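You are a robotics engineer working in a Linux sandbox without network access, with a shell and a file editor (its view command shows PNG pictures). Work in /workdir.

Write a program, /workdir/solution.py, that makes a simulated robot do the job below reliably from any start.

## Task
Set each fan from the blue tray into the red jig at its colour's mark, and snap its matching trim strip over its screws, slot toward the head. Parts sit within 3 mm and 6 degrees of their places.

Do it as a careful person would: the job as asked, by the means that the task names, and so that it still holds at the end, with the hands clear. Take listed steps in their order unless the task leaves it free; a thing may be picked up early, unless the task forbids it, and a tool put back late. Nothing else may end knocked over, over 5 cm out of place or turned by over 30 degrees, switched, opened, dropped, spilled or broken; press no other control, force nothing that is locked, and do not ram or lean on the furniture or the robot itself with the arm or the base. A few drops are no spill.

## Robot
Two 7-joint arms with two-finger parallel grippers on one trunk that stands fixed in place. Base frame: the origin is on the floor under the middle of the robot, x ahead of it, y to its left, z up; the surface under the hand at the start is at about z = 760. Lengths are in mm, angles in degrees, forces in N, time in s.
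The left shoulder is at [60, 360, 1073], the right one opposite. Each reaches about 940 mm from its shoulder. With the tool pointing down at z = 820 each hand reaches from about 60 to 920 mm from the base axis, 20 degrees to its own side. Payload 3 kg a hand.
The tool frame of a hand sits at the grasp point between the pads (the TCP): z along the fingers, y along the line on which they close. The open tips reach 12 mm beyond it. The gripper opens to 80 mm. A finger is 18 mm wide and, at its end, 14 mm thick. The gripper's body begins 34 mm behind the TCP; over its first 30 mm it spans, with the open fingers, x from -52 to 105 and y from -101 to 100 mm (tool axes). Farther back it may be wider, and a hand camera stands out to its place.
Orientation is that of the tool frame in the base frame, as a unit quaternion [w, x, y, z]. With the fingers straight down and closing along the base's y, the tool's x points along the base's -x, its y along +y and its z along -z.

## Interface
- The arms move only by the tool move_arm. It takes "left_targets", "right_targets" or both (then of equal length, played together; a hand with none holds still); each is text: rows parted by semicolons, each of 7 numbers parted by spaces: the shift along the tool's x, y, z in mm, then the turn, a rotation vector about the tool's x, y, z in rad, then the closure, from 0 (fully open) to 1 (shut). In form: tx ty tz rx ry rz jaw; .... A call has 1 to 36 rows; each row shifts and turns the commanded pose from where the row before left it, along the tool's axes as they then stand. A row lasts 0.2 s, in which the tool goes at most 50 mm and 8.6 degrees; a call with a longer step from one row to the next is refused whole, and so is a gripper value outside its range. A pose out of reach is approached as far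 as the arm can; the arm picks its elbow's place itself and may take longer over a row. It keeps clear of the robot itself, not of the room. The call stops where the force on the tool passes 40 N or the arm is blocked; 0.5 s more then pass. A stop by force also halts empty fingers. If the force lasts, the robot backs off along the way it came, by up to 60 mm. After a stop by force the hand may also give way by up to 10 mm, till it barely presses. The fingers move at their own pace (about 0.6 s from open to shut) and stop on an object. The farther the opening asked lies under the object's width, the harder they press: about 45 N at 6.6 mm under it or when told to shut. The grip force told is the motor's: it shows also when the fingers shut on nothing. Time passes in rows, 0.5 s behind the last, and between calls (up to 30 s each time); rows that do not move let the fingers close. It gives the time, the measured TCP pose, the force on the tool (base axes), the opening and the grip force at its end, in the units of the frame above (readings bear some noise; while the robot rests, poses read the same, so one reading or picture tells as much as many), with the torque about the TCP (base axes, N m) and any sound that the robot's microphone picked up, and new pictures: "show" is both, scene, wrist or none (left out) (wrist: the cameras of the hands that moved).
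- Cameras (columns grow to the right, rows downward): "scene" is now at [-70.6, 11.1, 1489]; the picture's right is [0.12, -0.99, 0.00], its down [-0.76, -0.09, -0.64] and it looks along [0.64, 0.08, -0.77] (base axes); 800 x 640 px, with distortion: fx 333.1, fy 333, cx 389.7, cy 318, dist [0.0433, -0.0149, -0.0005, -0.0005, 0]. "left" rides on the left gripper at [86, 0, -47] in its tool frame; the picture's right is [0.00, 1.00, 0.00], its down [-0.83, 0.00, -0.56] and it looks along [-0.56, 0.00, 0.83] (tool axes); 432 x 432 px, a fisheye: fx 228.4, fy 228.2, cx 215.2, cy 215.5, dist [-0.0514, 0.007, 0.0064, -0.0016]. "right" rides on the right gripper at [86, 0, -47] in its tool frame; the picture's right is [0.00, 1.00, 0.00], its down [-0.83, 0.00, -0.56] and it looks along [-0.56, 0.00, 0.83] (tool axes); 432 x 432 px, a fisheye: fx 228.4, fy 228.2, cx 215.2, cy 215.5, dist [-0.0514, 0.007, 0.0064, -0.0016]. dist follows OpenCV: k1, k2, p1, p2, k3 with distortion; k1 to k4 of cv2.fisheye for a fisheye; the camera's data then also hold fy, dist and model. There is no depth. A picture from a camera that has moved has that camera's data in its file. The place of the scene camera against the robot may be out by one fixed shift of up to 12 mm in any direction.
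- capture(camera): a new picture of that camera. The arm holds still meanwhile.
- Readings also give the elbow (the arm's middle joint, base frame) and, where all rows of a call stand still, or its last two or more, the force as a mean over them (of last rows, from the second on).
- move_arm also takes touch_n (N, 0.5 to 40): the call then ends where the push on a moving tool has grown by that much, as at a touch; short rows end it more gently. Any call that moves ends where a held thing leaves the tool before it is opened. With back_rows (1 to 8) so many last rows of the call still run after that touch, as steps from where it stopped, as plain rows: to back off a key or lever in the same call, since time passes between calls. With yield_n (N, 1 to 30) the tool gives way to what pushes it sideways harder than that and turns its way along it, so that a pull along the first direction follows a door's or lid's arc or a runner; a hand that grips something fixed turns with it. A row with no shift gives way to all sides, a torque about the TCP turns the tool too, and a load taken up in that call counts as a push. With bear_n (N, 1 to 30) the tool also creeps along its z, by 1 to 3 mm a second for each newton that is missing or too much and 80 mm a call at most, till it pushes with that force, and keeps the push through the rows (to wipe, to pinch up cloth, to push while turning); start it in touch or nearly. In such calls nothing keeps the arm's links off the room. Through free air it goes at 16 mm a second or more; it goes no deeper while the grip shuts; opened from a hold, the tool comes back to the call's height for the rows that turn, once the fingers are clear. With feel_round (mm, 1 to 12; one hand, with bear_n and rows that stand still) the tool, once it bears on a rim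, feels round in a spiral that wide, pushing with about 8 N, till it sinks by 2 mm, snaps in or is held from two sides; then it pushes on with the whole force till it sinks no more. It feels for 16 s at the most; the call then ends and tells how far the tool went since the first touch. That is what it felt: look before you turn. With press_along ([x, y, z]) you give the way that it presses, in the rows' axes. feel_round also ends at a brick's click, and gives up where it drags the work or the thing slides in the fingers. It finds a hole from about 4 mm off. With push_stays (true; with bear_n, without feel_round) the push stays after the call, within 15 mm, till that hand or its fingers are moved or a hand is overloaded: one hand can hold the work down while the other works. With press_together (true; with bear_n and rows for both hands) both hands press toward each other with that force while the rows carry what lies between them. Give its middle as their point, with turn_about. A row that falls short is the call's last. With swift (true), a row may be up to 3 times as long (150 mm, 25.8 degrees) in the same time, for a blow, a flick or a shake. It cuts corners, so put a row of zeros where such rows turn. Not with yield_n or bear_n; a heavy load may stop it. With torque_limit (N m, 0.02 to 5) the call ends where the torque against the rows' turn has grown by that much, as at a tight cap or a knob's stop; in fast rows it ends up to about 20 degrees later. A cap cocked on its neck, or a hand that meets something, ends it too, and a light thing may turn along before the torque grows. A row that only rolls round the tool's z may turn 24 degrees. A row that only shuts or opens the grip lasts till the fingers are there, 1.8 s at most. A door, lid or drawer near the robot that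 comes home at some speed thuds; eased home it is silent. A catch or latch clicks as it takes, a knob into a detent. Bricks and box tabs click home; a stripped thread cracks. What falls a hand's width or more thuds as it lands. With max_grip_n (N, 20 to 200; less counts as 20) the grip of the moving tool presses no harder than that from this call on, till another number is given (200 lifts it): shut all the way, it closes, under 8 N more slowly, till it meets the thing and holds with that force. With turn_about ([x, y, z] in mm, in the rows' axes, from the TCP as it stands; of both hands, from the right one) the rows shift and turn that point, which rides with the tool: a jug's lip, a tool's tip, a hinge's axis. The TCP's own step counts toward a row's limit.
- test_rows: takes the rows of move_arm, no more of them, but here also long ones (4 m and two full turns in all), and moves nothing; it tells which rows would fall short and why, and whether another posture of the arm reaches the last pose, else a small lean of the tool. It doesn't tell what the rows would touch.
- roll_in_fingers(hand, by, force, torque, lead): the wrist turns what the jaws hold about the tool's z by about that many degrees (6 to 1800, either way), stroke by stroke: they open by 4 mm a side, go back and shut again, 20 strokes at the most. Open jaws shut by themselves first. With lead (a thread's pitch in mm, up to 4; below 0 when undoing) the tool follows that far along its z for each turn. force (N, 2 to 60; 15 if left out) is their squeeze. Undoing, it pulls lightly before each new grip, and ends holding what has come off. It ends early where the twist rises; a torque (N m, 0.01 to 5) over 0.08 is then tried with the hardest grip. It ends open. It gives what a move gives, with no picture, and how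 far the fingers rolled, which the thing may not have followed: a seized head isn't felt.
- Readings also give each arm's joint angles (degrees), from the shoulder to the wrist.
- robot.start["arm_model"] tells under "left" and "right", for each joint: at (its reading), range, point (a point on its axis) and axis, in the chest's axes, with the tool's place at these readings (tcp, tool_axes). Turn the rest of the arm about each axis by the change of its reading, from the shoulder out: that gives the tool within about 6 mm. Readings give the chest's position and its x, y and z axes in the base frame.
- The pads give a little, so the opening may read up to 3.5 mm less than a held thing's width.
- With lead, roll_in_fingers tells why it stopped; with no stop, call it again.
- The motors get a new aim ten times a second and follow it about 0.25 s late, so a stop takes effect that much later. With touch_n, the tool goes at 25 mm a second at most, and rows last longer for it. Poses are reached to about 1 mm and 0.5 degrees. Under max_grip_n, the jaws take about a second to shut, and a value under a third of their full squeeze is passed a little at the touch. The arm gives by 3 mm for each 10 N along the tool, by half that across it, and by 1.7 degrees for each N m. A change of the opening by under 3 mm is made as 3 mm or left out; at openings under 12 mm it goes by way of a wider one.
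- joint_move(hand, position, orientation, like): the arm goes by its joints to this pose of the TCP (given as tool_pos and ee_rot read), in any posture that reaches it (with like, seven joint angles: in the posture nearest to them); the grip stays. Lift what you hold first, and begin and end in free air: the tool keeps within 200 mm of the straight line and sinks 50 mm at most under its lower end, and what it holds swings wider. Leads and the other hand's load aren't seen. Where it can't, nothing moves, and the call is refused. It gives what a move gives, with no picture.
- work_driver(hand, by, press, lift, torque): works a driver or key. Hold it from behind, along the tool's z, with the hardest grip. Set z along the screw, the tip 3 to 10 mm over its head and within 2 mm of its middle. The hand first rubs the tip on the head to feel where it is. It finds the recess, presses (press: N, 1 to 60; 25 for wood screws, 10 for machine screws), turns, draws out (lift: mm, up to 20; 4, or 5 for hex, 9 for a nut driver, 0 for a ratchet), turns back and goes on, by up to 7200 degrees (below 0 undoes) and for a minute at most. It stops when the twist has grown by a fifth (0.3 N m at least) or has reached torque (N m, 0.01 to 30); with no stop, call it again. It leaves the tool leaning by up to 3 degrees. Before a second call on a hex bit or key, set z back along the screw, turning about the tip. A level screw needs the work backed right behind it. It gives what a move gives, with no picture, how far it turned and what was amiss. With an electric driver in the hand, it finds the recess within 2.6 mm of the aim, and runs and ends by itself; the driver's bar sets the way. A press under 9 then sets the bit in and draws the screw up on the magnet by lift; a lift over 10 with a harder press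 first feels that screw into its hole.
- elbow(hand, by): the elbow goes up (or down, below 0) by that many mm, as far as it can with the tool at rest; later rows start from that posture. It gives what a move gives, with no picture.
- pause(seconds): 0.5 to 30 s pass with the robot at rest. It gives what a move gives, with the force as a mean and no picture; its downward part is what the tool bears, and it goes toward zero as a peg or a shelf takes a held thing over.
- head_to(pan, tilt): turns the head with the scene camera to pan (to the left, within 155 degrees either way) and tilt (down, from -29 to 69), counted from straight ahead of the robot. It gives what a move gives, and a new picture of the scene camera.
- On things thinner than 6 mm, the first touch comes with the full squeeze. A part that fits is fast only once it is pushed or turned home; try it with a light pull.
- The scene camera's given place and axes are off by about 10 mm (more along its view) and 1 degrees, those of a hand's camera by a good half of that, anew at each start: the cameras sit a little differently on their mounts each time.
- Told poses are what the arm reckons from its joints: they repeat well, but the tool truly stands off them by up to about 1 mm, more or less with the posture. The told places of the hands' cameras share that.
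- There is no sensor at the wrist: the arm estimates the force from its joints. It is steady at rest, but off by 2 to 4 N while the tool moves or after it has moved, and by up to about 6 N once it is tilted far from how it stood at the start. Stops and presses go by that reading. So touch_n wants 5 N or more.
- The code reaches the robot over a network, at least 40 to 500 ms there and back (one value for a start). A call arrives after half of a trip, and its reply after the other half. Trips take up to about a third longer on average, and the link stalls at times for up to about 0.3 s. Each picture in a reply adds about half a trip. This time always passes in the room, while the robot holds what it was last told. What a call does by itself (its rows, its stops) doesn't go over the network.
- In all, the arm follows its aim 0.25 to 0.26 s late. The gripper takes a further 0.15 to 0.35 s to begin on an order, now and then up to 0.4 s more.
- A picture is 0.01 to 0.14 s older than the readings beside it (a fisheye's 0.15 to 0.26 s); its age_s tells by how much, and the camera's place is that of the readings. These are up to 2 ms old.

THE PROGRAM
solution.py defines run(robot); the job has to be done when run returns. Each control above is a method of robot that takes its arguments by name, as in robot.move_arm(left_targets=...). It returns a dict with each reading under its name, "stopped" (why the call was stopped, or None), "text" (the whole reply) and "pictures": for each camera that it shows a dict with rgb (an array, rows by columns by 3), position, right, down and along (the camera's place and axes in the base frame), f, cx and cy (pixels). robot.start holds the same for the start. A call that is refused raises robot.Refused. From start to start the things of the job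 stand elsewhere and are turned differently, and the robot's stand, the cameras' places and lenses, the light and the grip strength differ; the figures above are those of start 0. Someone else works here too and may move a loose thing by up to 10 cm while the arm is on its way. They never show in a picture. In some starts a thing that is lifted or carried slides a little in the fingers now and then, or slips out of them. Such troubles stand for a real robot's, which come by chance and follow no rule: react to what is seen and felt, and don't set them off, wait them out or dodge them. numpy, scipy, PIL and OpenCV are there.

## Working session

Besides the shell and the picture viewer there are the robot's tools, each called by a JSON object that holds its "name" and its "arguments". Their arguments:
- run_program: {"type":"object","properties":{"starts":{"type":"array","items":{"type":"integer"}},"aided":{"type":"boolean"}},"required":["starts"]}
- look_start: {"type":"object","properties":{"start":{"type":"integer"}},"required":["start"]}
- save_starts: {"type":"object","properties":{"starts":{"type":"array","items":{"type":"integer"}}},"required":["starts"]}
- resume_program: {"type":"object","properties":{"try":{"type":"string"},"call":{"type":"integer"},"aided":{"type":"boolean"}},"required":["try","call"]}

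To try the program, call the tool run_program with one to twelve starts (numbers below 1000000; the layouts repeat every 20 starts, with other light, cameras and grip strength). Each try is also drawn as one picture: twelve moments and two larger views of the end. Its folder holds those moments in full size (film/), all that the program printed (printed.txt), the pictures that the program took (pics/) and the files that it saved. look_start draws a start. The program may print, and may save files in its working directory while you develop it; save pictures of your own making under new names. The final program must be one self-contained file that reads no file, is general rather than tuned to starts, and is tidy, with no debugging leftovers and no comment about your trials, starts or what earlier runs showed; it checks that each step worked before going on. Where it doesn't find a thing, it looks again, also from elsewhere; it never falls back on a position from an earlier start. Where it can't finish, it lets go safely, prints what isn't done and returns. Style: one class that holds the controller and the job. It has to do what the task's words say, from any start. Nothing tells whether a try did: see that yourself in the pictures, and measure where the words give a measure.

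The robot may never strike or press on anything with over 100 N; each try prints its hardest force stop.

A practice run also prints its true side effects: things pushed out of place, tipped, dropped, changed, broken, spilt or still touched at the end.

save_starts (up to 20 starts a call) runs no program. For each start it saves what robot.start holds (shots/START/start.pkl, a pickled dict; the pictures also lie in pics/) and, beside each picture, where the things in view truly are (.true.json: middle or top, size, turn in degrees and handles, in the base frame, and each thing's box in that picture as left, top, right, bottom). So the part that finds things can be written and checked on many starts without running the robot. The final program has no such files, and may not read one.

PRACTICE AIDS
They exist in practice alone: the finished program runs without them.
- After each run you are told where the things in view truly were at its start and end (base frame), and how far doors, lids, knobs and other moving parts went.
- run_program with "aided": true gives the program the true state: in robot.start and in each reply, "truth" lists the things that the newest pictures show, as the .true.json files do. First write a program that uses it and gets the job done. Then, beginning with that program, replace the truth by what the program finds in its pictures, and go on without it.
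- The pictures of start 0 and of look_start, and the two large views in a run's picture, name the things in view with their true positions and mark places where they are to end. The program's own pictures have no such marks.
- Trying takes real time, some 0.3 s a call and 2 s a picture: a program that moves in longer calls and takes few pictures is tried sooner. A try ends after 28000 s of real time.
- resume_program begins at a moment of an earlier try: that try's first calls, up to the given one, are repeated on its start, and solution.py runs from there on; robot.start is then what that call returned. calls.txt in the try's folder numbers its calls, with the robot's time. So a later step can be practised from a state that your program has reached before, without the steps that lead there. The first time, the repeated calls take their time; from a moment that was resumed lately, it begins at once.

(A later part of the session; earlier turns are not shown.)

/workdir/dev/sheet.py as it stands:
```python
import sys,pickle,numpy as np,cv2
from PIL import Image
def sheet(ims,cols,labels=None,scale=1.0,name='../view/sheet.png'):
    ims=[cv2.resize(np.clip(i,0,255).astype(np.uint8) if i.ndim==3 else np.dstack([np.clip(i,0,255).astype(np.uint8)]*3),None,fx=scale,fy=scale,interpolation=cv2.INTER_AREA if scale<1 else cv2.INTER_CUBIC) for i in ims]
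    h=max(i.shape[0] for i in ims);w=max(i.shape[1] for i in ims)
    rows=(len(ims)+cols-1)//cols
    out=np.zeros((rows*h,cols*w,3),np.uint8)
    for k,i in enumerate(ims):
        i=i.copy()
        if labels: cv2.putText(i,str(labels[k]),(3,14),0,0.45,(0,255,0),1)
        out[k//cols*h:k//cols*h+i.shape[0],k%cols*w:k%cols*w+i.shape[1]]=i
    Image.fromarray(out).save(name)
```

```bash
cd /workdir/dev; cat debug.py drops.py ev.py; ls /workdir; ls /workdir/runs 2>/dev/null | tail -20
```

```text
# ---- debug layer
import pickle as _pk, sys as _sys, time as _time, traceback as _tb
np.set_printoptions(precision=2, suppress=True, linewidth=220)
_LOG = open('log.txt', 'w'); _REC = []; _JOB = [None]
def _six(p): return 'None' if p is None else str(np.r_[p[:3, 3], angles(p)])
def _log(*a): print(*a, file=_LOG, flush=True)
def _rel(p, hand):
    j = _JOB[0].jig.get(hand)
    return p if j is None or p is None else inv(j) @ p
def _who(): return '<'.join(f.name for f in _tb.extract_stack()[-3::-1][:4] if not f.name.startswith('_') and f.name not in ('run', 'work', 'move', 'go', 'look', 'follow', 'lower', 'attempt', 'send', '<module>', '<listcomp>'))
_measure, _detect = measure, detect
def measure(views, part, colour, guess, spread, *a):
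    pose, share = _measure(views, part, colour, guess, spread, *a)
    who = _who()
    if not who.startswith(('detect', 'in_hand', 'identify')):
        _log('  measure', who, part.name[-5:], colour, [v.n for v in views], 'pose', _six(_rel(pose, views[0].hand)), 'vs guess', _six(inv(guess) @ pose), round(share, 2))
    return pose, share
def detect(view, part, colour, *a, **k):
    pose = _detect(view, part, colour, *a, **k)
    if not _who().startswith('identify'): _log('  detect', _who(), part.name[-5:], colour, view.n, _six(_rel(pose, view.hand)))
    return pose
_locate = locate
def locate(views, part, colour, centre, radius, heights):
    pose, share = _locate(views, part, colour, centre, radius, heights)
    _log('  locate', part.name[-5:], colour, [v.n for v in views], 'round', apply(inv(_JOB[0].jig[part.hand]), centre).round(), radius, _six(_rel(pose, part.hand)), round(share, 2))
    return pose, share
_identify = identify
def identify(views, part, colour, centre, radius, heights):
    pose = _identify(views, part, colour, centre, radius, heights)
    _log('  identify', part.name[-5:], colour, [v.n for v in views], 'round', apply(inv(_JOB[0].jig[part.hand]), centre).round(), radius, _six(_rel(pose, part.hand)))
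    return pose
_print = print
def print(*a, **k):
    if 'file' in k: return _print(*a, **k)
    _print('SAY', *a, file=_LOG, flush=True)
    if not str(a[0]).startswith('The '): _print(*a)
_Base = FanJob
class FanJob(_Base):
    def __init__(s, robot):
        _JOB[0] = s; _Base.__init__(s, robot); s.calls = 0; s.goal = None
    def move(s, hand, *poses, **k):
        s.goal = poses[-1]
        return _Base.move(s, hand, *poses, **k)
    def send(s, hand, rows, **o):
        r = _Base.send(s, hand, rows, **o); l = s.reading; s.calls += 1
        err = '' if s.goal is None else 'err ' + str(np.r_[(s.tool(hand) - s.goal)[:3, 3], angles(s.tool(hand) @ inv(s.goal))].round(1))
        s.goal = None
        extra = [x for x in l['text'].split('\n') if x.split(':')[0] not in s.robot.start and 'mean force' not in x and 'stops so far' not in x and not x.startswith('stopped') and 'joints allow' not in x]
        _log(f"#{s.calls} t={l['time_s']} {hand[0]} {_who()} {_rel(s.tool(hand), hand)[:3, 3].round(1)} F={l[hand + '_contact_force']} w={l[hand + '_gripper_width']} {err} {(l['stopped'] or '')[:70]} {extra or ''} q={[round(x) for x in l[hand + '_joint angles']]}")
        return r
    def look(s, hand, *a, **k):
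        got = {}
        capture = s.robot.capture
        class R:
            def __getattr__(_, n): return getattr(robot, n)
            def capture(_, **kw):
                got.update(capture(**kw)); return got
        robot = s.robot; s.robot = R()
        try: v = _Base.look(s, hand, *a, **k)
        finally: s.robot = robot
        s.calls += 1; v.n = len(_REC); v.hand = hand
        _REC.append(dict(t=s.reading['time_s'], pic=got['pictures'][hand], truth=got.get('truth'), hand=hand, tool=v.tool, pose=v.pose.copy(), who=_who(), balance=s.balance[hand], jig=s.jig[hand].copy()))
        _log(f'#{s.calls} picture', v.n, _who())
        return v
    def unwind(s, hand):
        q = s.reading[hand + '_joint angles']; _Base.unwind(s, hand)
        if s.reading[hand + '_joint angles'] != q: _log('SAY The unwind', hand, [round(x) for x in q], [round(x) for x in s.reading[hand + '_joint angles']], s.reading['stopped'])
    def in_hand(s, part, colour, guess):
        r = _Base.in_hand(s, part, colour, guess)
        _log('  held', _who(), part.name[-5:], colour, 'vs guess', _six(inv(guess) @ r))
        return r
    def fit_camera(s, hand, views, *a):
        r = _Base.fit_camera(s, hand, views, *a)
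        _log('  camera', hand, len(views), s.mount[hand][:3, 3], 'jig', _six(s.jig[hand]), round(r, 2))
        return r
    def run(s):
        try: _Base.run(s)
        finally: _pk.dump(_REC, open('log.pkl', 'wb'))

# ---- practice layer: lets parts go on the way, to exercise the recovery
_Logged = FanJob
class FanJob(_Logged):
    def __init__(s, robot):
        _Logged.__init__(s, robot)
        s.rng = np.random.default_rng(int(abs(robot.start['pictures']['left']['position'][0] * 1000 + robot.start['pictures']['scene']['f'] * 977)) + DROP_SEED)
        s.dropped = {}; s.armed = None
    def carry(s, part, colour, held, goal):
        key = part.name, colour
        if key not in s.dropped: s.dropped[key] = (int(s.rng.integers(2)) if part is STRIP else 0) if s.rng.random() < DROP[part.name] else -1
        if s.dropped[key] == 0: s.armed = key
        s.dropped[key] -= 1
        try: return _Logged.carry(s, part, colour, held, goal)
        finally: s.armed = None
    def send(s, hand, rows, **o):
        if not s.armed: return _Logged.send(s, hand, rows, **o)
        what, s.armed = s.armed, None
        moving = [k for k, r in enumerate(rows) if k > 1 and (norm(r[:3]) > 4 or norm(r[3:]) > 0.02)] or [len(rows) - 1]
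        weight = np.array([1 if norm(rows[k][:3]) < 8 else 3 for k in moving], float)
        k = int(s.rng.choice(moving, p=weight / weight.sum())); rows = rows[:k + 2]
        if len(rows) > 30:
            _Logged.send(s, hand, rows[:-8], **o); k -= len(rows) - 8; rows = rows[-8:]
        text = "; ".join(" ".join(f"{x:.5f}" for x in (*row, 1.0 if i < k - 1 else 0.3)) for i, row in enumerate(rows))
        s.reading = s.robot.move_arm(**{f"{hand}_targets": text})
        _log('DROP', what, 'at', np.r_[_rel(s.tool(hand), hand)[:3, 3], angles(s.tool(hand) @ DOWN)[0]].round(0), 'next picture', len(_REC))
        s.fingers(hand, 0)
        return 'practice drop'
import sys,glob,re
for d in sorted(glob.glob(f'../runs/{sys.argv[1]}')):
    print('==',d[8:]);last=None;n=0
    for l in open(d+'/log.txt'):
        l=l.rstrip()
        if l.startswith('DROP'): l=re.sub(r"[('),]|trim |next picture","",l);l=re.sub(r'\s+',' ',l);n=0
        elif l.startswith('SAY'): l='  '+l[8:].replace('trim ','')[:80]
        elif l.startswith('SAMPLE'): l=l[:22];n=0
        elif l.startswith('  identify') and len(sys.argv)>2 and (' 50 ' in l[-60:] or 'None' in l):
            m=re.match(r'  identify +(\w+) (\w+) \[(\d+).*\] (\d+) (.*)',l);l=f"    id {m[2]} {m[3]} {m[4]} "+(m[5] if m[5]=='None' else ' '.join(str(round(float(x))) for x in m[5].strip('[]').split()))
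        else: continue
        n+=1
        if n<=int(sys.argv[2] if len(sys.argv)>2 else 6): print(l)
dev
pics
runs
shots
solution.py
start0
view
012_start42
012_start43
012_start44
012_start45
013_start46
013_start47
013_start48
013_start49
013_start50
013_start51
014_start47
015_start52
015_start53
016_start46
016_start52
017_start54
017_start55
017_start56
017_start57
017_start58
```

```bash
cd /workdir/dev; python ev.py '017*' 7 | cut -c1-200 | head -230
```

```text
== 017_start54
  pink strip: stopped in row 16 (right hand): the held thing left the tool.
    id pink 26 50 -15 -252 14 90 0 4
DROP strip pink at [ -17. -104. 47. 90.] 32
  pink strip: practice drop.
    id pink 35 50 -16 -147 9 90 -12 4
DROP strip blue at [-15. 35. 73. 90.] 58
  blue strip: practice drop.
    id blue 61 50 -17 -22 15 91 5 2
  blue strip: something is in the fingers' way.
    id blue 69 50 -17 -22 15 91 5 3
  blue strip: something is in the fingers' way.
    id blue 77 50 -17 -22 15 91 5 1
DROP strip yellow at [ -16. -107. 45. 90.] 117
  yellow strip: practice drop.
    id yellow 120 50 -15 -145 9 91 -16 1
DROP strip purple at [ -16. -182. 45. 90.] 144
  purple strip: practice drop.
    id purple 147 50 -16 -208 5 91 0 5
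  purple strip: something is in the fingers' way.
    id purple 155 50 -16 -208 5 91 0 4
  purple strip: something is in the fingers' way.
    id purple 163 50 -16 -208 6 91 0 6
== 017_start55
DROP strip pink at [-24. 114. 70. 7.] 24
  pink strip: practice drop.
    id pink 27 50 -22 110 53 40 -5 7
DROP strip blue at [-26. 37. 70. -0.] 50
  blue strip: practice drop.
    id blue 53 50 -26 38 52 -1 0 2
DROP strip yellow at [ -10. -209. 45. 23.] 75
  yellow strip: practice drop.
    id yellow 78 50 -8 -208 14 6 0 0
  unwind left [162, -65, -107, 112, -71, 66, 86] [2, -19, 13, 147, 5, 52, 11] None
DROP strip purple at [ -15. -113. 71. 90.] 102
  purple strip: practice drop.
    id purple 105 50 -53 -296 8 0 -14 -9
== 017_start56
  pink fan: it does not go into its nest.
    id pink 19 150 None
    id pink 25 50 -46 349 38 1 -3 1
DROP strip pink at [-16. 114. 69. 90.] 41
  pink strip: practice drop.
    id pink 44 50 -17 57 15 99 4 1
  pink strip: something is in the fingers' way.
    id pink 52 50 -17 57 15 98 4 1
  pink strip: something is in the fingers' way.
    id pink 60 50 -16 57 14 98 5 2
DROP strip blue at [-23. 36. 74. 45.] 110
  blue strip: practice drop.
    id blue 113 50 -48 -9 6 -179 1 39
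  blue strip: there is no room for the fingers beside it.
    id blue 119 50 -48 -8 8 -179 0 46
  blue strip: there is no room for the fingers beside it.
    id blue 125 50 -48 -9 6 -179 1 40
DROP strip yellow at [ -16. -166. 45. 90.] 159
  yellow strip: practice drop.
    id yellow 162 50 -15 -208 5 91 0 7
  yellow strip: something is in the fingers' way.
    id yellow 170 50 -16 -208 5 91 0 4
  yellow strip: something is in the fingers' way.
    id yellow 178 50 -16 -208 5 91 0 6
DROP strip purple at [ -22. -115. 69. 30.] 230
  purple strip: practice drop.
    id purple 233 50 -19 -119 52 44 0 2
  done: the yellow fan has no strip snapped on.
  done: the pink fan has no strip snapped on.
  done: the blue fan has no strip snapped on.
== 017_start57
DROP strip pink at [ -16. -253. 45. 90.] 23
  pink strip: practice drop.
    id pink 26 50 -15 -253 15 82 0 5
  pink strip: the right arm does not reach there.
    id pink 38 50 -25 114 50 0 0 -6
  pink strip: something is in the fingers' way.
    id pink 46 50 -25 114 50 0 0 -7
DROP strip blue at [-23. 38. 70. 23.] 83
  blue strip: practice drop.
    id blue 86 50 -21 33 52 39 0 2
  blue strip: the right arm does not reach there.
    id blue 98 50 -26 38 50 0 0 -2
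  blue strip: the fingers did not close on it.
    id blue 106 50 -25 37 50 0 0 2
DROP strip yellow at [ -16. -107. 45. 90.] 142
  yellow strip: practice drop.
    id yellow 145 50 -15 -145 9 90 -16 4
  purple fan: stopped in row 5 (left hand): the held thing left the tool.
    id purple 161 50 -72 367 44 -2 1 0
DROP strip purple at [ -20. -114. 70. 45.] 177
  purple strip: practice drop.
    id purple 180 50 -19 -121 53 61 0 3
  done: the pink fan has no strip snapped on.
  done: the blue fan has no strip snapped on.
== 017_start58
DROP strip pink at [-16. 21. 45. 90.] 23
  pink strip: practice drop.
    id pink 26 50 -16 -39 16 90 -12 3
DROP strip blue at [ -12. -341. 45. 37.] 48
  blue strip: practice drop.
    id blue 51 50 -10 -340 13 24 0 1
  yellow strip: stopped in row 6 (right hand): the held thing left the tool.
    id yellow 76 50 -8 -209 6 60 0 42
  yellow strip: there is no room for the fingers beside it.
    id yellow 82 50 -8 -209 5 60 0 43
DROP strip purple at [ -16. -114. 71. 90.] 123
  purple strip: practice drop.
    id purple 126 50 -15 -152 26 90 -46 1
    id purple 132 50 111 -273 -1 90 0 3
  purple strip: stopped in row 6 (right hand): the held thing left the tool.
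  unwind right [-127, -32, 130, 135, 48, 33, -125] [-11, -22, 19, 149, 9, 52, 2] N
    id purple 141 50 87 -274 0 90 0 0
```

```bash
cd /workdir/runs; grep -n "SAY\|DROP\|identify\|heard\|measure" 017_start57/log.txt | cut -c1-220 | head -70
```

```text
48:  measure approach<pick<set_fan fan pink [11, 12] pose [-52.38 302.13  37.35  -2.77  -2.95   0.19] vs guess [ 0.09  0.04 -0.43 -0.01 -0.14  0.07] 1.0
64:  measure fan_in_nest<set_fan fan pink [15, 16] pose [-25.91 113.63  47.33  -0.32   0.28  -0.02] vs guess [ 0.39 -0.37  0.03 -0.32  0.28 -0.02] 1.0
70:  measure fan_in_nest<fit_strip fan pink [17, 18] pose [-25.3  113.8   47.09  -0.53   0.04   0.  ] vs guess [ 1.   -0.2  -0.21 -0.53  0.04  0.  ] 0.9
80:  measure approach<pick<fit_strip strip pink [20, 21] pose [  -8.02 -252.77   13.21   -0.29    0.16    0.47] vs guess [ 0.11  0.26 -0.2  -0.23 -0.37  0.4 ] 0.93
85:DROP ('trim strip', 'pink') at [ -16. -253.   45.   90.] next picture 23
87:SAY The pink trim strip: practice drop.
96:  identify strip pink [23, 24, 25] round [ -16. -253.   25.] 150 [ -14.54 -253.03   14.46   81.79   -0.87    4.77]
104:  identify strip pink [26, 27, 28] round [ -15. -253.   25.] 50 [ -14.6  -252.68   15.32   81.55    0.01    5.45]
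111:  measure approach<pick<fit_strip strip pink [29, 30] pose [ -15.03 -252.2    15.27   81.55    0.55    0.53] vs guess [-0.13  0.13  1.68 -0.04  1.01  0.57] 0.99
127:  measure strip_in_seat<fit_strip strip pink [33, 34] pose [-25.06 114.33  51.09  -0.52   0.71   0.01] vs guess [0.24 0.53 0.39 0.01 0.71 0.01] 0.96
130:#96 t=255.1 r press [-35.4 114.3  61.8] F=[-3.4, -6.5, 24.6] w=0.0 err [-0.1  0.5 14.1  0.1  0.   0.2]  ['heard: snap'] q=[41, 56, 13, 71, -19, 52, 59]
132:SAY The pink trim strip: the right arm does not reach there.
141:  identify strip pink [35, 36, 37] round [-25. 114.  25.] 150 [-25.33 114.1   49.68  -0.12   0.53  -8.45]
149:  identify strip pink [38, 39, 40] round [-25. 114.  25.] 50 [-25.16 114.1   49.64  -0.13   0.14  -6.05]
156:  measure approach<pick<fit_strip strip pink [41, 42] pose [-25.51 114.22  50.41  -0.36   1.3    0.68] vs guess [ 3.96  0.11 -3.6  -0.19  3.06  0.59] 0.93
158:SAY The pink trim strip: something is in the fingers' way.
167:  identify strip pink [43, 44, 45] round [-25. 114.  25.] 150 [-25.16 114.15  49.56  -0.16   0.63  -7.83]
175:  identify strip pink [46, 47, 48] round [-25. 114.  25.] 50 [-25.16 114.35  50.22  -0.27   0.38  -7.15]
179:  measure approach<pick<fit_strip strip pink [49] pose [-24.71 114.23  49.    -0.3    0.29  -6.36] vs guess [ 0.46  0.03 -1.22 -0.04 -0.09  0.8 ] 0.99
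183:  measure approach<pick<fit_strip strip pink [49, 50] pose [-24.75 114.32  49.82  -0.32   0.79   0.43] vs guess [-0.05  0.09  0.82 -0.02  0.5   0.35] 1.0
185:SAY The pink trim strip: something is in the fingers' way.
194:  identify strip pink [51, 52, 53] round [-25. 114.  25.] 150 [-24.86 114.47  49.11  -0.19   0.56  -6.24]
202:  identify strip pink [54, 55, 56] round [-25. 114.  25.] 50 [-24.97 114.48  50.03  -0.19   0.33  -5.86]
216:SAY The pink trim strip: the right arm does not reach there.
218:SAY The unwind right [47, 74, 6, 25, -9, 86, 50] [34, 6, -6, 119, 1, 55, 27] None
227:  identify strip pink [57, 58, 59] round [-25. 115.  25.] 150 [-24.96 113.7   50.09   0.25   0.61  -2.71]
235:  identify strip pink [60, 61, 62] round [-25. 114.  25.] 50 [-24.83 114.    49.4    0.2    0.23  -5.63]
249:SAY The pink trim strip: the right arm does not reach there.
258:  identify strip pink [63, 64, 65] round [-25. 114.  25.] 150 [-25.44 113.87  49.73  -0.49   0.44  12.  ]
266:  identify strip pink [66, 67, 68] round [-25. 114.  25.] 50 [-25.34 114.53  49.49  -0.41   0.26  -6.25]
280:SAY The pink trim strip: the right arm does not reach there.
282:SAY The unwind right [49, 75, -2, 22, -2, 88, 49] [33, 6, -6, 119, 1, 55, 27] None
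294:  measure approach<pick<set_fan fan blue [70, 71] pose [-44.83 449.85  37.18  -2.84  -3.39   0.06] vs guess [ 0.    0.12  0.43  0.16  0.92 -0.04] 0.99
310:  measure fan_in_nest<set_fan fan blue [74, 75] pose [-25.62  37.74  45.93  -0.1   -0.24  -0.03] vs guess [ 0.68 -0.26 -1.37 -0.1  -0.24 -0.03] 1.0
316:  measure fan_in_nest<fit_strip fan blue [76, 77] pose [-25.93  38.03  46.94  -0.14  -0.13  -0.  ] vs guess [ 0.37  0.03 -0.36 -0.14 -0.13 -0.  ] 1.0
326:  measure approach<pick<fit_strip strip blue [79, 80] pose [  -8.3  -340.88   12.95   -0.11    0.3     0.47] vs guess [ 0.1   0.11 -0.49 -0.08 -0.49  0.39] 0.99
334:DROP ('trim strip', 'blue') at [-23.  38.  70.  23.] next picture 83
336:SAY The blue trim strip: practice drop.
345:  identify strip blue [83, 84, 85] round [-23.  39.  25.] 150 [-21.25  32.62  52.31  39.33   0.37   3.6 ]
353:  identify strip blue [86, 87, 88] round [-21.  33.  25.] 50 [-21.06  32.72  52.07  39.48   0.08   2.25]
360:  measure approach<pick<fit_strip strip blue [89, 90] pose [-21.46  32.93  52.4   39.45   0.7    0.15] vs guess [-0.08  0.17  0.46  0.11 -0.42  0.12] 0.97
376:  measure strip_in_seat<fit_strip strip blue [93, 94] pose [-25.8   38.23  51.31  -0.03   0.93   0.06] vs guess [0.12 0.2  0.61 0.11 0.93 0.06] 1.0
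379:#289 t=701.4 r press [-35.4  39.2  60.9] F=[-1.3, -2.9, 23.8] w=0.0 err [ 0.5  1.2 13.2 -0.1 -0.3  0.1]  ['heard: snap'] q=[46, 46, -2, 86, 2, 47, 44]
381:SAY The blue trim strip: the right arm does not reach there.
390:  identify strip blue [95, 96, 97] round [-26.  38.  25.] 150 [-26.15  37.89  49.75  -0.17   0.02  -0.4 ]
398:  identify strip blue [98, 99, 100] round [-26.  38.  25.] 50 [-26.    37.92  49.9   -0.1   -0.06  -1.57]
402:  measure approach<pick<fit_strip strip blue [101] pose [-26.02  37.9   48.95  -0.13  -0.02  -1.45] vs guess [-0.02  0.01 -0.95 -0.03  0.03  0.13] 1.0
406:  measure approach<pick<fit_strip strip blue [101, 102] pose [-26.06  38.25  50.81  -0.25   1.32   0.63] vs guess [-0.05  0.34  1.86 -0.12  1.35  0.55] 0.86
409:SAY The blue trim strip: the fingers did not close on it.
418:  identify strip blue [103, 104, 105] round [-26.  38.  25.] 150 [-25.26  37.31  49.94  -0.1    0.15  -0.48]
426:  identify strip blue [106, 107, 108] round [-25.  37.  25.] 50 [-25.05  37.45  49.93  -0.08   0.27   1.76]
433:  measure approach<pick<fit_strip strip blue [109, 110] pose [-25.05  37.64  47.41   0.13  -2.29  -0.02] vs guess [-0.15  0.18  4.72 -0.    0.22 -0.09] 0.87
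435:SAY The blue trim strip: something is in the fingers' way.
444:  identify strip blue [111, 112, 113] round [-25.  37.  25.] 150 [-25.33  37.64  50.28  -0.18   0.32  -0.06]
452:  identify strip blue [114, 115, 116] round [-25.  38.  25.] 50 [-25.23  37.56  49.84  -0.06   0.19  -0.26]
468:SAY The blue trim strip: there is no room for the fingers beside it.
477:  identify strip blue [117, 118, 119] round [-25.  38.  25.] 150 [-25.37  37.76  49.56  -0.51   0.31   1.15]
485:  identify strip blue [120, 121, 122] round [-25.  38.  25.] 50 [-25.08  38.02  50.    -0.35   0.15  -0.31]
501:SAY The blue trim strip: there is no room for the fingers beside it.
510:  identify strip blue [123, 124, 125] round [-25.  38.  25.] 150 [-25.35  37.67  50.1   -0.19   0.26  -0.53]
518:  identify strip blue [126, 127, 128] round [-25.  38.  25.] 50 [-25.12  37.82  50.01  -0.1    0.36  -0.76]
534:SAY The blue trim strip: there is no room for the fingers beside it.
546:  measure approach<pick<set_fan fan yellow [130, 131] pose [-55.77 228.01  37.15  -2.9   -3.08  -0.05] vs guess [-0.09  0.05  1.35 -0.01  1.98 -0.17] 1.0
562:  measure fan_in_nest<set_fan fan yellow [134, 135] pose [-26.45 -38.6   47.1   -0.15   0.36  -0.  ] vs guess [-0.15 -0.6  -0.2  -0.15  0.36 -0.  ] 1.0
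568:  measure fan_in_nest<fit_strip fan yellow [136, 137] pose [-26.17 -38.26  46.92  -0.28   0.02  -0.02] vs guess [ 0.13 -0.26 -0.38 -0.28  0.02 -0.02] 1.0
578:  measure approach<pick<fit_strip strip yellow [139, 140] pose [  -8.21 -208.73   13.45   -0.02    0.3     0.38] vs guess [-0.05  0.12  0.77 -0.06  0.49  0.3 ] 1.0
583:DROP ('trim strip', 'yellow') at [ -16. -107.   45.   90.] next picture 142
585:SAY The yellow trim strip: practice drop.
594:  identify strip yellow [142, 143, 144] round [ -17. -107.   25.] 150 [ -15.74 -145.42    9.45   90.12  -15.51    3.16]
602:  identify strip yellow [145, 146, 147] round [ -16. -145.   25.] 50 [ -15.41 -145.31    8.56   90.03  -15.62    4.42]
```

```bash
cd /workdir/runs; grep -n "SAY\|DROP\|identify\|heard\|measure" 017_start56/log.txt | cut -c1-220 | head -90
```

```text
48:  measure approach<pick<set_fan fan pink [11, 12] pose [-44.21 348.81  37.88   0.96  -3.19   0.27] vs guess [0.01 0.02 0.04 0.   0.19 0.22] 1.0
79:SAY The pink fan: it does not go into its nest.
91:  identify fan pink [19, 20, 21] round [ 16. 114.  25.] 150 None
99:  identify fan pink [22, 23, 24] round [ 42. 320.  25.] 150 [-45.79 348.5   37.79   0.61  -3.07  -1.29]
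107:  identify fan pink [25, 26, 27] round [ -3. 349.  25.] 50 [-45.78 348.56  37.73   0.57  -3.39   0.85]
114:  measure approach<pick<set_fan fan pink [28, 29] pose [-46.28 348.66  38.11   0.56  -3.07   0.11] vs guess [ 0.03 -0.1   0.14  0.06  0.53  0.06] 1.0
130:  measure fan_in_nest<set_fan fan pink [32, 33] pose [-25.49 113.78  47.97   0.17   0.21  -0.01] vs guess [ 0.81 -0.22  0.67  0.17  0.21 -0.01] 1.0
136:  measure fan_in_nest<fit_strip fan pink [34, 35] pose [-25.46 113.96  46.95   0.13  -0.18  -0.02] vs guess [ 0.84 -0.04 -0.35  0.13 -0.18 -0.02] 1.0
146:  measure approach<pick<fit_strip strip pink [37, 38] pose [  -7.11 -252.63   13.1    -0.07   -0.12   -0.01] vs guess [ 0.51  0.03 -2.19 -0.1  -1.64 -0.1 ] 1.0
154:DROP ('trim strip', 'pink') at [-16. 114.  69.  90.] next picture 41
156:SAY The pink trim strip: practice drop.
165:  identify strip pink [41, 42, 43] round [-16. 114.  25.] 150 [-16.62  56.52  14.52  98.73   3.47   2.95]
173:  identify strip pink [44, 45, 46] round [-17.  56.  25.] 50 [-16.54  56.91  15.15  98.57   4.19   0.91]
180:  measure approach<pick<fit_strip strip pink [47, 48] pose [-16.95  56.73  16.18  98.54   5.58   0.36] vs guess [ 1.58  0.14 -4.17  0.05 -2.49  0.36] 0.96
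182:SAY The pink trim strip: something is in the fingers' way.
191:  identify strip pink [49, 50, 51] round [-17.  57.  25.] 150 [-16.35  56.53  14.12  98.54   4.45   1.85]
199:  identify strip pink [52, 53, 54] round [-16.  57.  25.] 50 [-16.71  57.09  15.16  98.45   4.45   0.58]
206:  measure approach<pick<fit_strip strip pink [55, 56] pose [-17.01  56.31  15.76  98.36   5.71   0.  ] vs guess [ 0.67 -0.05 -2.09  0.1  -1.38  0.  ] 0.95
208:SAY The pink trim strip: something is in the fingers' way.
217:  identify strip pink [57, 58, 59] round [-17.  57.  25.] 150 [-16.85  56.65  13.65  98.48   3.85 -17.82]
225:  identify strip pink [60, 61, 62] round [-17.  57.  25.] 50 [-16.33  57.05  14.47  98.36   4.69   2.27]
241:SAY The pink trim strip: there is no room for the fingers beside it.
250:  identify strip pink [63, 64, 65] round [-16.  57.  25.] 150 [-16.3   56.78  13.45  98.25   4.84   0.53]
258:  identify strip pink [66, 67, 68] round [-16.  57.  25.] 50 [-16.51  56.95  14.42  98.14   4.62   2.26]
274:SAY The pink trim strip: there is no room for the fingers beside it.
283:  identify strip pink [69, 70, 71] round [-17.  57.  25.] 150 [-16.26  56.8   14.48  98.24   4.75   1.79]
291:  identify strip pink [72, 73, 74] round [-16.  57.  25.] 50 [-16.46  57.09  14.56  98.25   4.58   0.91]
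313:  identify strip pink [75, 76, 77] round [ 109. -275.   25.] 150 [ 109.92 -275.73    0.01   89.25    0.02   -2.55]
321:  identify strip pink [78, 79, 80] round [ 110. -276.   25.] 50 [ 110.2  -275.64   -0.69   89.23    0.2     2.09]
328:  measure approach<pick<fit_strip strip pink [81, 82] pose [ 109.59 -274.9    -0.57   89.16    0.25    0.16] vs guess [ 0.14  0.03 -0.9   0.04 -0.74  0.16] 0.99
344:  measure strip_in_seat<fit_strip strip pink [85, 86] pose [-25.91 114.06  51.34   0.21   0.78  -0.04] vs guess [-0.45  0.1   0.64  0.08  0.78 -0.04] 1.0
347:#269 t=729.1 r press [-35.  115.   61.4] F=[-8.1, -5.6, 25.1] w=0.0 err [ 0.5  1.  13.7 -0.  -0.3  0.3]  ['heard: snap'] q=[43, 50, 4, 80, -4, 50, 48]
349:SAY The pink trim strip: the right arm does not reach there.
358:  identify strip pink [87, 88, 89] round [-26. 114.  25.] 150 [-25.91 114.47  50.58   0.04   0.59  -7.24]
366:  identify strip pink [90, 91, 92] round [-26. 115.  25.] 50 [-25.81 114.38  50.8    0.01   0.28   0.52]
370:  measure approach<pick<fit_strip strip pink [93] pose [-25.47 114.19  49.33   0.11   0.32   0.56] vs guess [ 0.35 -0.2  -1.46  0.1   0.04  0.04] 1.0
374:  measure approach<pick<fit_strip strip pink [93, 94] pose [-25.84 114.34  50.91   0.03   1.26   0.18] vs guess [-0.38  0.15  1.58 -0.08  0.95  0.08] 0.96
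377:SAY The pink trim strip: the fingers did not close on it.
389:  measure approach<pick<set_fan fan blue [96, 97] pose [-46.16 496.88  37.83   0.85  -3.34  -0.15] vs guess [ 0.21  0.17 -0.52 -0.16  0.04 -0.22] 1.0
410:  measure fan_in_nest<set_fan fan blue [101, 102] pose [-25.27  37.78  47.14  -0.17  -0.04  -0.01] vs guess [ 1.03 -0.22 -0.16 -0.17 -0.04 -0.01] 1.0
416:  measure fan_in_nest<fit_strip fan blue [103, 104] pose [-25.48  38.08  47.16  -0.24   0.04  -0.01] vs guess [ 0.82  0.08 -0.14 -0.24  0.04 -0.01] 1.0
426:  measure approach<pick<fit_strip strip blue [106, 107] pose [  -7.24 -340.79   13.37   -0.12   -0.14    0.05] vs guess [ 0.34  0.1  -1.78 -0.18 -1.74 -0.04] 0.99
434:DROP ('trim strip', 'blue') at [-23.  36.  74.  45.] next picture 110
436:SAY The blue trim strip: practice drop.
445:  identify strip blue [110, 111, 112] round [-21.  39.  25.] 150 [ -47.57   -8.44    6.49 -178.77    0.49   45.35]
453:  identify strip blue [113, 114, 115] round [-48.  -8.  25.] 50 [ -47.58   -8.78    6.38 -178.76    0.74   39.33]
469:SAY The blue trim strip: there is no room for the fingers beside it.
478:  identify strip blue [116, 117, 118] round [-48.  -9.  25.] 150 [ -47.74   -8.      7.33 -179.26    0.42   49.46]
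486:  identify strip blue [119, 120, 121] round [-48.  -8.  25.] 50 [ -47.57   -8.11    7.99 -178.99    0.38   45.98]
502:SAY The blue trim strip: there is no room for the fingers beside it.
511:  identify strip blue [122, 123, 124] round [-48.  -8.  25.] 150 [ -47.22   -9.53    5.57 -178.92    0.58 -149.21]
519:  identify strip blue [125, 126, 127] round [-47. -10.  25.] 50 [ -47.66   -8.52    6.17 -178.83    1.2    39.51]
535:SAY The blue trim strip: there is no room for the fingers beside it.
544:  identify strip blue [128, 129, 130] round [-48.  -9.  25.] 150 [ -47.48   -8.87    5.26 -178.74    0.86   37.78]
552:  identify strip blue [131, 132, 133] round [-47.  -9.  25.] 50 [ -47.52   -8.64    6.19 -178.78    0.93   38.98]
568:SAY The blue trim strip: there is no room for the fingers beside it.
577:  identify strip blue [134, 135, 136] round [-48.  -9.  25.] 150 [ -47.48   -8.84    5.04 -178.84    1.71   37.96]
585:  identify strip blue [137, 138, 139] round [-47.  -9.  25.] 50 [ -47.35   -8.59    6.17 -178.8     0.72   39.74]
601:SAY The blue trim strip: there is no room for the fingers beside it.
610:  identify strip blue [140, 141, 142] round [-47.  -9.  25.] 150 [ -47.06   -9.47    5.38 -178.94    0.95 -148.42]
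618:  identify strip blue [143, 144, 145] round [-47.  -9.  25.] 50 [ -47.29   -8.41    6.13 -178.95    0.33   42.96]
634:SAY The blue trim strip: there is no room for the fingers beside it.
646:  measure approach<pick<set_fan fan yellow [147, 148] pose [-42.85 275.07  37.83   0.96  -3.29   0.03] vs guess [ 0.08 -0.14 -0.28  0.01 -0.1  -0.03] 1.0
662:  measure fan_in_nest<set_fan fan yellow [151, 152] pose [-26.23 -38.46  47.3    0.09  -0.06  -0.01] vs guess [ 0.07 -0.46 -0.    0.09 -0.06 -0.01] 0.99
668:  measure fan_in_nest<fit_strip fan yellow [153, 154] pose [-26.17 -38.39  47.13   0.05   0.25  -0.01] vs guess [ 0.13 -0.39 -0.17  0.05  0.25 -0.01] 1.0
678:  measure approach<pick<fit_strip strip yellow [156, 157] pose [  -7.23 -208.69   13.11   -0.13   -0.26    0.02] vs guess [ 0.17  0.03 -0.84 -0.11 -0.59 -0.08] 1.0
683:DROP ('trim strip', 'yellow') at [ -16. -166.   45.   90.] next picture 159
685:SAY The yellow trim strip: practice drop.
694:  identify strip yellow [159, 160, 161] round [ -16. -167.   25.] 150 [ -15.63 -208.34    5.06   90.63   -0.33    5.79]
702:  identify strip yellow [162, 163, 164] round [ -16. -208.   25.] 50 [ -15.46 -208.18    5.11   90.65   -0.4     7.36]
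709:  measure approach<pick<fit_strip strip yellow [165, 166] pose [ -15.95 -208.07    4.83   90.39   -0.02    0.11] vs guess [-0.21  0.02  1.93  0.02  1.88  0.11] 1.0
711:SAY The yellow trim strip: something is in the fingers' way.
720:  identify strip yellow [167, 168, 169] round [ -15. -208.   25.] 150 [ -15.25 -208.39    3.59   90.65   -0.64   10.7 ]
728:  identify strip yellow [170, 171, 172] round [ -15. -208.   25.] 50 [ -15.55 -208.19    5.2    90.61   -0.27    4.45]
735:  measure approach<pick<fit_strip strip yellow [173, 174] pose [ -16.16 -208.14    5.03   90.52   -0.06   -0.12] vs guess [-0.17 -0.06  1.27 -0.01  1.22 -0.12] 1.0
737:SAY The yellow trim strip: something is in the fingers' way.
746:  identify strip yellow [175, 176, 177] round [ -16. -208.   25.] 150 [ -15.63 -208.34    5.26   90.67   -0.27    7.38]
754:  identify strip yellow [178, 179, 180] round [ -16. -208.   25.] 50 [ -15.65 -208.19    4.92   90.66   -0.42    6.43]
773:  identify strip yellow [181, 182, 183] round [ 111. -276.   25.] 150 [ 113.25 -276.5    -0.68   89.75    0.38  -17.67]
781:  identify strip yellow [184, 185, 186] round [ 113. -277.   25.] 50 [ 113.38 -276.37    0.01   89.67    0.4   -18.45]
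785:  measure approach<pick<fit_strip strip yellow [187] pose [ 112.84 -276.01   -0.59   89.75    0.72  -16.52] vs guess [ 0.36  0.7  -0.39  0.18  0.27  1.94] 0.99
789:  measure approach<pick<fit_strip strip yellow [187, 188] pose [ 113.08 -276.28    0.05   89.75    0.52    0.4 ] vs guess [-0.28 -0.24  0.63  0.   -0.2   0.4 ] 1.0
805:  measure strip_in_seat<fit_strip strip yellow [191, 192] pose [-25.35 -38.03  50.68  -0.29   0.78   0.04] vs guess [ 0.82  0.36 -0.02 -0.34  0.78  0.04] 1.0
808:#635 t=1597.6 r press [-35.9 -37.4  60.8] F=[-4.1, -0.1, 24.9] w=0.0 err [ 0.3  1.  13.1  0.1 -0.6 -0. ]  ['heard: snap'] q=[33, 34, 3, 109, -4, 37, 39]
810:SAY The yellow trim strip: the right arm does not reach there.
819:  identify strip yellow [193, 194, 195] round [-25. -38.  25.] 150 [-26.09 -38.04  49.52  -0.11   1.26  -1.51]
827:  identify strip yellow [196, 197, 198] round [-26. -38.  25.] 50 [-26.15 -38.18  50.4   -0.11   0.41  -0.44]
831:  measure approach<pick<fit_strip strip yellow [199] pose [-25.26 -38.09  47.55  -0.31  -1.18  -0.64] vs guess [ 0.91  0.11 -2.84 -0.21 -1.59 -0.2 ] 1.0
835:  measure approach<pick<fit_strip strip yellow [199, 200] pose [-25.44 -38.18  49.68  -0.19   1.09  -0.16] vs guess [-0.14 -0.09  2.13  0.12  2.28 -0.26] 0.97
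837:SAY The yellow trim strip: something is in the fingers' way.
```

```bash
cd /workdir/runs; sed -n 44,84p 017_start56/log.txt | cut -c1-250; echo; sed -n 128,133p 017_start57/log.txt | cut -c1-250
```

```text
  detect approach<pick<set_fan fan pink 11 [-44.22 348.79  37.84   0.96  -3.38   0.03]
#31 t=94.3 l  [-39.4 348.  103.2] F=[1.5, -1.3, 0.0] w=37.9 err [ 1.2 -0.7 -0.3  0.   0.3 -0.2]   q=[-9, 12, 4, 139, -1, 26, -2]
#32 t=98.6 l  [-41.5 350.1  59.8] F=[1.5, 0.8, 0.4] w=37.9 err [-0.9  1.3  1.3  0.1  0.2 -0.2]   q=[-9, 18, 4, 139, -2, 20, -2]
#33 picture 12 approach<pick<set_fan
  measure approach<pick<set_fan fan pink [11, 12] pose [-44.21 348.81  37.88   0.96  -3.19   0.27] vs guess [0.01 0.02 0.04 0.   0.19 0.22] 1.0
#34 t=103.6 l  [-40.5 348.9  27.2] F=[1.8, 0.2, -0.5] w=37.9 err [ 0.1  0.  -0.3 -0.4 -0.4 -0. ]   q=[-8, 23, 3, 138, -3, 15, -2]
#35 t=105.9 l fingers<take<pick [-40.5 348.9  27.3] F=[1.7, 0.1, -0.3] w=23.8    q=[-8, 23, 3, 138, -3, 15, -2]
#36 picture 13 in_hand<in_hand<take<pick
  held take<pick<set_fan fan pink vs guess [-0.29  0.27  0.12 -0.09  0.17  0.07]
#37 t=119.9 l  [-22.4 113.9  65.3] F=[-0.2, 0.0, -1.2] w=23.8 err [ 0.8  0.2  0.7 -0.2  0.   0.1]   q=[16, 24, 5, 126, -4, 30, 23]
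#38 picture 14 in_hand<in_hand<after_slide<set_fan
  held after_slide<set_fan fan pink vs guess [ 8.89 -0.22 -3.46  0.43 -1.98 -0.26]
#39 t=123.6 l  [-32.4 114.1  68.7] F=[2.3, 0.2, -0.9] w=23.8 err [-0.1  0.   0.5  0.2 -0.  -0. ]   q=[15, 23, 5, 127, -3, 32, 22]
#40 t=127.0 l set_fan [-31.4 113.4  46.7] F=[1.8, 0.4, 2.0] w=23.8 err [ 0.9 -0.7  9.5  0.2 -0.2 -0. ] stopped in row 13 (left hand): the force on the tool changed by as muc  q=[16, 26, 5, 126, -4, 29, 23]
#41 t=128.4 l  [-32.8 114.3  67.6] F=[0.5, -0.2, -1.6] w=23.8 err [-0.5  0.2 -0.6  0.2  0.2 -0. ]   q=[15, 23, 5, 127, -3, 32, 22]
#42 picture 15 in_hand<in_hand<after_slide<set_fan
  held after_slide<set_fan fan pink vs guess [ 0.07  0.04  0.02 -0.18  0.25  0.02]
#43 t=132.0 l  [-21.5 113.9  64.8] F=[2.0, 0.0, -0.9] w=23.8 err [ 0.2  0.2  0.2 -0.3  0.1 -0.2]   q=[15, 24, 5, 126, -3, 30, 22]
#44 t=135.3 l set_fan [-21.9 113.9  40.7] F=[-0.3, 0.0, -1.3] w=23.8 err [-0.2  0.1  7.1  0.2 -0.1 -0.2] stopped in row 12 (left hand): the force on the tool changed by as muc  q=[16, 27, 4, 126, -4, 27, 23]
#45 t=136.7 l  [-21.2 114.1  64.8] F=[2.5, -1.4, -1.1] w=23.8 err [0.5 0.4 0.2 0.2 0.  0.3]   q=[16, 24, 4, 126, -4, 30, 24]
#46 picture 16 in_hand<in_hand<after_slide<set_fan
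  held after_slide<set_fan fan pink vs guess [13.88  0.1  -1.65  0.04  3.06  0.07]
#47 t=140.4 l  [-38.  113.6  66.8] F=[2.0, 1.7, -0.9] w=23.8 err [ 0.1 -0.1  1.2 -0.2  0.1 -0.3]   q=[17, 21, 4, 131, -5, 24, 25]
#48 t=143.5 l set_fan [-37.2 113.3  48. ] F=[1.3, -0.2, 0.4] w=23.8 err [ 0.9 -0.4 13.4 -0.2 -0.2 -0.1] stopped in row 11 (left hand): the force on the tool changed by as muc  q=[18, 24, 3, 131, -6, 22, 26]
#49 t=144.9 l  [-38.6 113.8  65.1] F=[2.0, 2.5, -2.5] w=23.8 err [-0.5  0.1 -0.5  0.2 -0.   0.5]   q=[18, 22, 3, 131, -6, 24, 26]
#50 picture 17 in_hand<in_hand<after_slide<set_fan
  held after_slide<set_fan fan pink vs guess [ 0.66  0.06  0.35 -0.17  3.86 -0.  ]
#51 t=148.5 l  [-20.3 113.7  64.2] F=[0.5, 0.9, 0.1] w=23.8 err [-0.2  0.  -0.2  0.  -0.  -0.3]   q=[17, 24, 3, 128, -6, 24, 25]
#52 t=152.1 l set_fan [-19.6 113.7  40.6] F=[1.3, -0.4, -1.3] w=23.8 err [ 0.5 -0.1  7.2  0.  -0.4 -0.4] stopped in row 13 (left hand): the force on the tool changed by as muc  q=[18, 27, 2, 128, -6, 21, 26]
#53 t=153.5 l  [-21.  113.9  65.3] F=[0.8, 1.3, -0.6] w=23.8 err [-0.9  0.2  0.9 -0.1  0.4  0.4]   q=[18, 23, 3, 128, -6, 25, 26]
#54 picture 18 in_hand<in_hand<after_slide<set_fan
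  held after_slide<set_fan fan pink vs guess [ 0.47  0.08  0.3  -0.17  1.4  -0.05]
#55 t=157.1 l  [-25.8 113.3  63.9] F=[0.7, 0.3, -1.9] w=23.8 err [ 0.6 -0.3 -0.4 -0.1 -0.1  0.1]   q=[17, 23, 4, 128, -4, 27, 24]
#56 t=160.6 l set_fan [-25.5 113.5  43.7] F=[2.3, 1.3, -0.3] w=23.8 err [ 0.9 -0.2 10.4  0.   0.2  0. ] stopped in row 12 (left hand): the force on the tool changed by as muc  q=[17, 26, 4, 127, -5, 25, 24]
#57 t=162.0 l  [-26.8 113.8  64.3] F=[1.7, -0.2, -1.4] w=23.8 err [-0.4  0.2 -0.   0.   0.3  0. ]   q=[17, 23, 4, 128, -4, 28, 24]
SAY The pink fan: it does not go into its nest.
#58 t=166.0 l  [-41.5 348.9  55.9] F=[-0.7, 0.6, -2.9] w=23.8 err [-1.   0.  -1.4  0.5 -0.2 -0.1]   q=[-1, 18, -3, 139, 4, 19, -7]
#59 t=168.7 l let_go [-40.2 349.1  37.5] F=[1.0, 2.7, -0.8] w=23.8 err [ 0.3  0.2 13.2 -0.1 -0.1 -0.2] stopped in row 9 (left hand): the force on the tool changed by as much  q=[-2, 22, -2, 138, 4, 16, -7]
#60 t=170.9 l fingers<let_go [-40.2 349.1  37.5] F=[1.0, 2.8, 0.1] w=33.9    q=[-2, 22, -2, 138, 4, 16, -7]
#61 t=173.0 l let_go [-40.4 348.5 130.9] F=[0.5, -0.6, -0.7] w=33.9 err [-0.2 -0.5 -0.2  0.  -0.   0. ]   q=[-1, 8, -4, 139, 2, 29, -5]
#62 t=176.3 l  [ 41.   43.3 189.4] F=[1.3, 0.1, -0.7] w=33.9 err [-0.3 -0.6 -0.6  0.   0.1  0.2]   q=[19, 23, 6, 105, -3, 53, 27]

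#94 t=249.6 r fingers<press<fit_strip [-24.8 113.9  81.4] F=[0.7, 0.4, 1.8] w=0.0    q=[40, 55, 13, 68, -19, 55, 58]
#95 t=250.8 r  [-34.7 113.5  71.5] F=[1.2, 1.0, 1.2] w=0.0 err [ 0.6 -0.3 -0.2 -0.1  0.  -0.1]   q=[40, 55, 13, 71, -19, 53, 59]
#96 t=255.1 r press [-35.4 114.3  61.8] F=[-3.4, -6.5, 24.6] w=0.0 err [-0.1  0.5 14.1  0.1  0.   0.2]  ['heard: snap'] q=[41, 56, 13, 71, -19, 52, 59]
#97 t=256.5 r  [-35.7 113.8  77. ] F=[1.7, 1.0, 0.0] w=0.0 err [ -0.3  -0.5 -14.8  -0.    0.1  -0.3]   q=[41, 54, 13, 71, -19, 53, 59]
SAY The pink trim strip: the right arm does not reach there.
#98 t=258.2 r let_go [-36.3 113.8 129.9] F=[2.0, 0.5, -0.9] w=0.0 err [-0.5  0.   0.3 -0.1 -0.1  0.1]   q=[40, 49, 14, 71, -18, 57, 58]
```

```bash
cd /workdir/dev; cat show.py; cat landed.py; cat state.py; cat exp_tip.py; cat exp_flip.py
```

```text
import sys,pickle,glob
from sheet import *
R=pickle.load(open(glob.glob('../runs/'+sys.argv[1]+'/log.pkl')[0],'rb'))
idx=[]
for a in sys.argv[2].split(','):
    if '-' in a: x,y=a.split('-');idx+=list(range(int(x),min(int(y)+1,len(R))))
    else: idx.append(int(a))
sc=float(sys.argv[3]) if len(sys.argv)>3 else 0.7
sheet([255*(np.clip(R[i]['pic']['rgb']*R[i]['balance'],0,255)/255)**0.8 for i in idx],min(len(idx),int(1900/(432*sc))),[f"{i} {R[i]['who'][5:35]}" for i in idx],sc)
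import sys,pickle,glob,re
from sheet import *
ims=[];lab=[]
off=int(sys.argv[3]) if len(sys.argv)>3 else 0
for d in sorted(glob.glob(f'../runs/{sys.argv[1]}')):
    R=pickle.load(open(d+'/log.pkl','rb'))
    for l in open(d+'/log.txt'):
        m=re.match(r"DROP \('([\w ]+)', '(\w+)'\) at \[(.*)\] next picture (\d+)",l)
        if m and sys.argv[2] in m[1]:
            i=int(m[4])+off;x=R[i]
            ims.append((255*(np.clip(x['pic']['rgb']*x['balance'],0,255)/255)**0.8)[:300,40:400]);lab.append(f"{d[-6:]} {i} {m[2]} y={m[3].split()[1]}")
sheet(ims,5,lab,float(sys.argv[4]) if len(sys.argv)>4 else 1.05)
# usage: state.py run  -> prints python that restores the calibration of that run
import sys,pickle,glob,numpy as np
R=pickle.load(open(glob.glob(f'../runs/{sys.argv[1]}/log.pkl')[0],'rb'))
S={}
for x in R: S[x['hand']]=dict(mount=(np.linalg.inv(x['tool'])@x['pose']).tolist(),jig=x['jig'].tolist(),balance=np.asarray(x['balance']).tolist())
print('_STATE =',S)
print('''
def _resume(robot):
    robot.start.setdefault("pictures", {})
    for h in SIDE: robot.start["pictures"].setdefault(h, dict(position=[0,0,0], right=[1,0,0], down=[0,1,0], along=[0,0,1]))
    j = FanJob(robot)
    for h, s in _STATE.items():
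        j.mount[h] = np.array(s["mount"]); j.jig[h] = np.array(s["jig"]); j.balance[h] = np.array(s["balance"])
        j.closure[h] = float(np.clip(1 - robot.start[h + "_gripper_width"] / 80, 0, 1))
    j.nest = dict(zip(("purple", "yellow", "blue", "pink"), NESTS))
    return j
''')
def run(robot):
    j = _resume(robot)
    j.last_seen['fan', 'blue'] = j.jig['left'] @ frame(17, 680, 1, 84, -4, 180)
    try:
        pose = j.find(FAN, 'blue')
        for tip, dip, height, bite in [(75, 15, 92, 20), (75, 15, 92, 20), (75, 15, 92, 28), (75, 15, 92, 28), (68, 20, 85, 28), (68, 20, 85, 28), (58, 15, 72, 28), (58, 15, 72, 28), (80, 25, 100, 20), (80, 25, 100, 20)]:
            before = angles(pose)[2]
            odd = round(before / 90) % 2
            FAN.bite = 20 if odd else bite
            if abs(before) < 45: pose = pose @ FAN.middle @ frame(roll=180) @ inv(FAN.middle)
            j.clear_away(FAN, 'blue', pose, tip, dip, height)
            pose = j.find(FAN, 'blue')
            print('tip', tip, dip, height, FAN.bite, round(before), '->', numbers(inv(j.jig['left']) @ pose).round())
    finally: _pk.dump(_REC, open('log.pkl', 'wb'))
def run(robot):
    j = FanJob(robot)
    try:
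        j.find_jig(); j.park('left'); j.calibrate('right'); j.park('right'); j.calibrate('left')
        for colour in EXP:
            for part, step in ((FAN, j.set_fan), (STRIP, j.fit_strip)):
                try:
                    if colour in FLIP[part.name]:
                        held, shown = j.pick(part, colour)
                        _log('SAMPLE', part.name, colour)
                        j.turn_over(part, colour, held @ part.middle)
                except RuntimeError as e: print('The flip', e); j.let_go(part.hand)
                j.attempt(step, part, colour); j.park(part.hand)
    except RuntimeError as e: print('stop', e)
    finally: _pk.dump(_REC, open('log.pkl', 'wb'))
```

```bash
cd /workdir/dev; cat sheet.py; python show.py 017_start56 13-18 1.4
```

```text
import sys,pickle,numpy as np,cv2
from PIL import Image
def sheet(ims,cols,labels=None,scale=1.0,name='../view/sheet.png'):
    ims=[cv2.resize(np.clip(i,0,255).astype(np.uint8) if i.ndim==3 else np.dstack([np.clip(i,0,255).astype(np.uint8)]*3),None,fx=scale,fy=scale,interpolation=cv2.INTER_AREA if scale<1 else cv2.INTER_CUBIC) for i in ims]
    h=max(i.shape[0] for i in ims);w=max(i.shape[1] for i in ims)
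    rows=(len(ims)+cols-1)//cols
    out=np.zeros((rows*h,cols*w,3),np.uint8)
    for k,i in enumerate(ims):
        i=i.copy()
        if labels: cv2.putText(i,str(labels[k]),(3,14),0,0.45,(0,255,0),1)
        out[k//cols*h:k//cols*h+i.shape[0],k%cols*w:k%cols*w+i.shape[1]]=i
    Image.fromarray(out).save(name)
```

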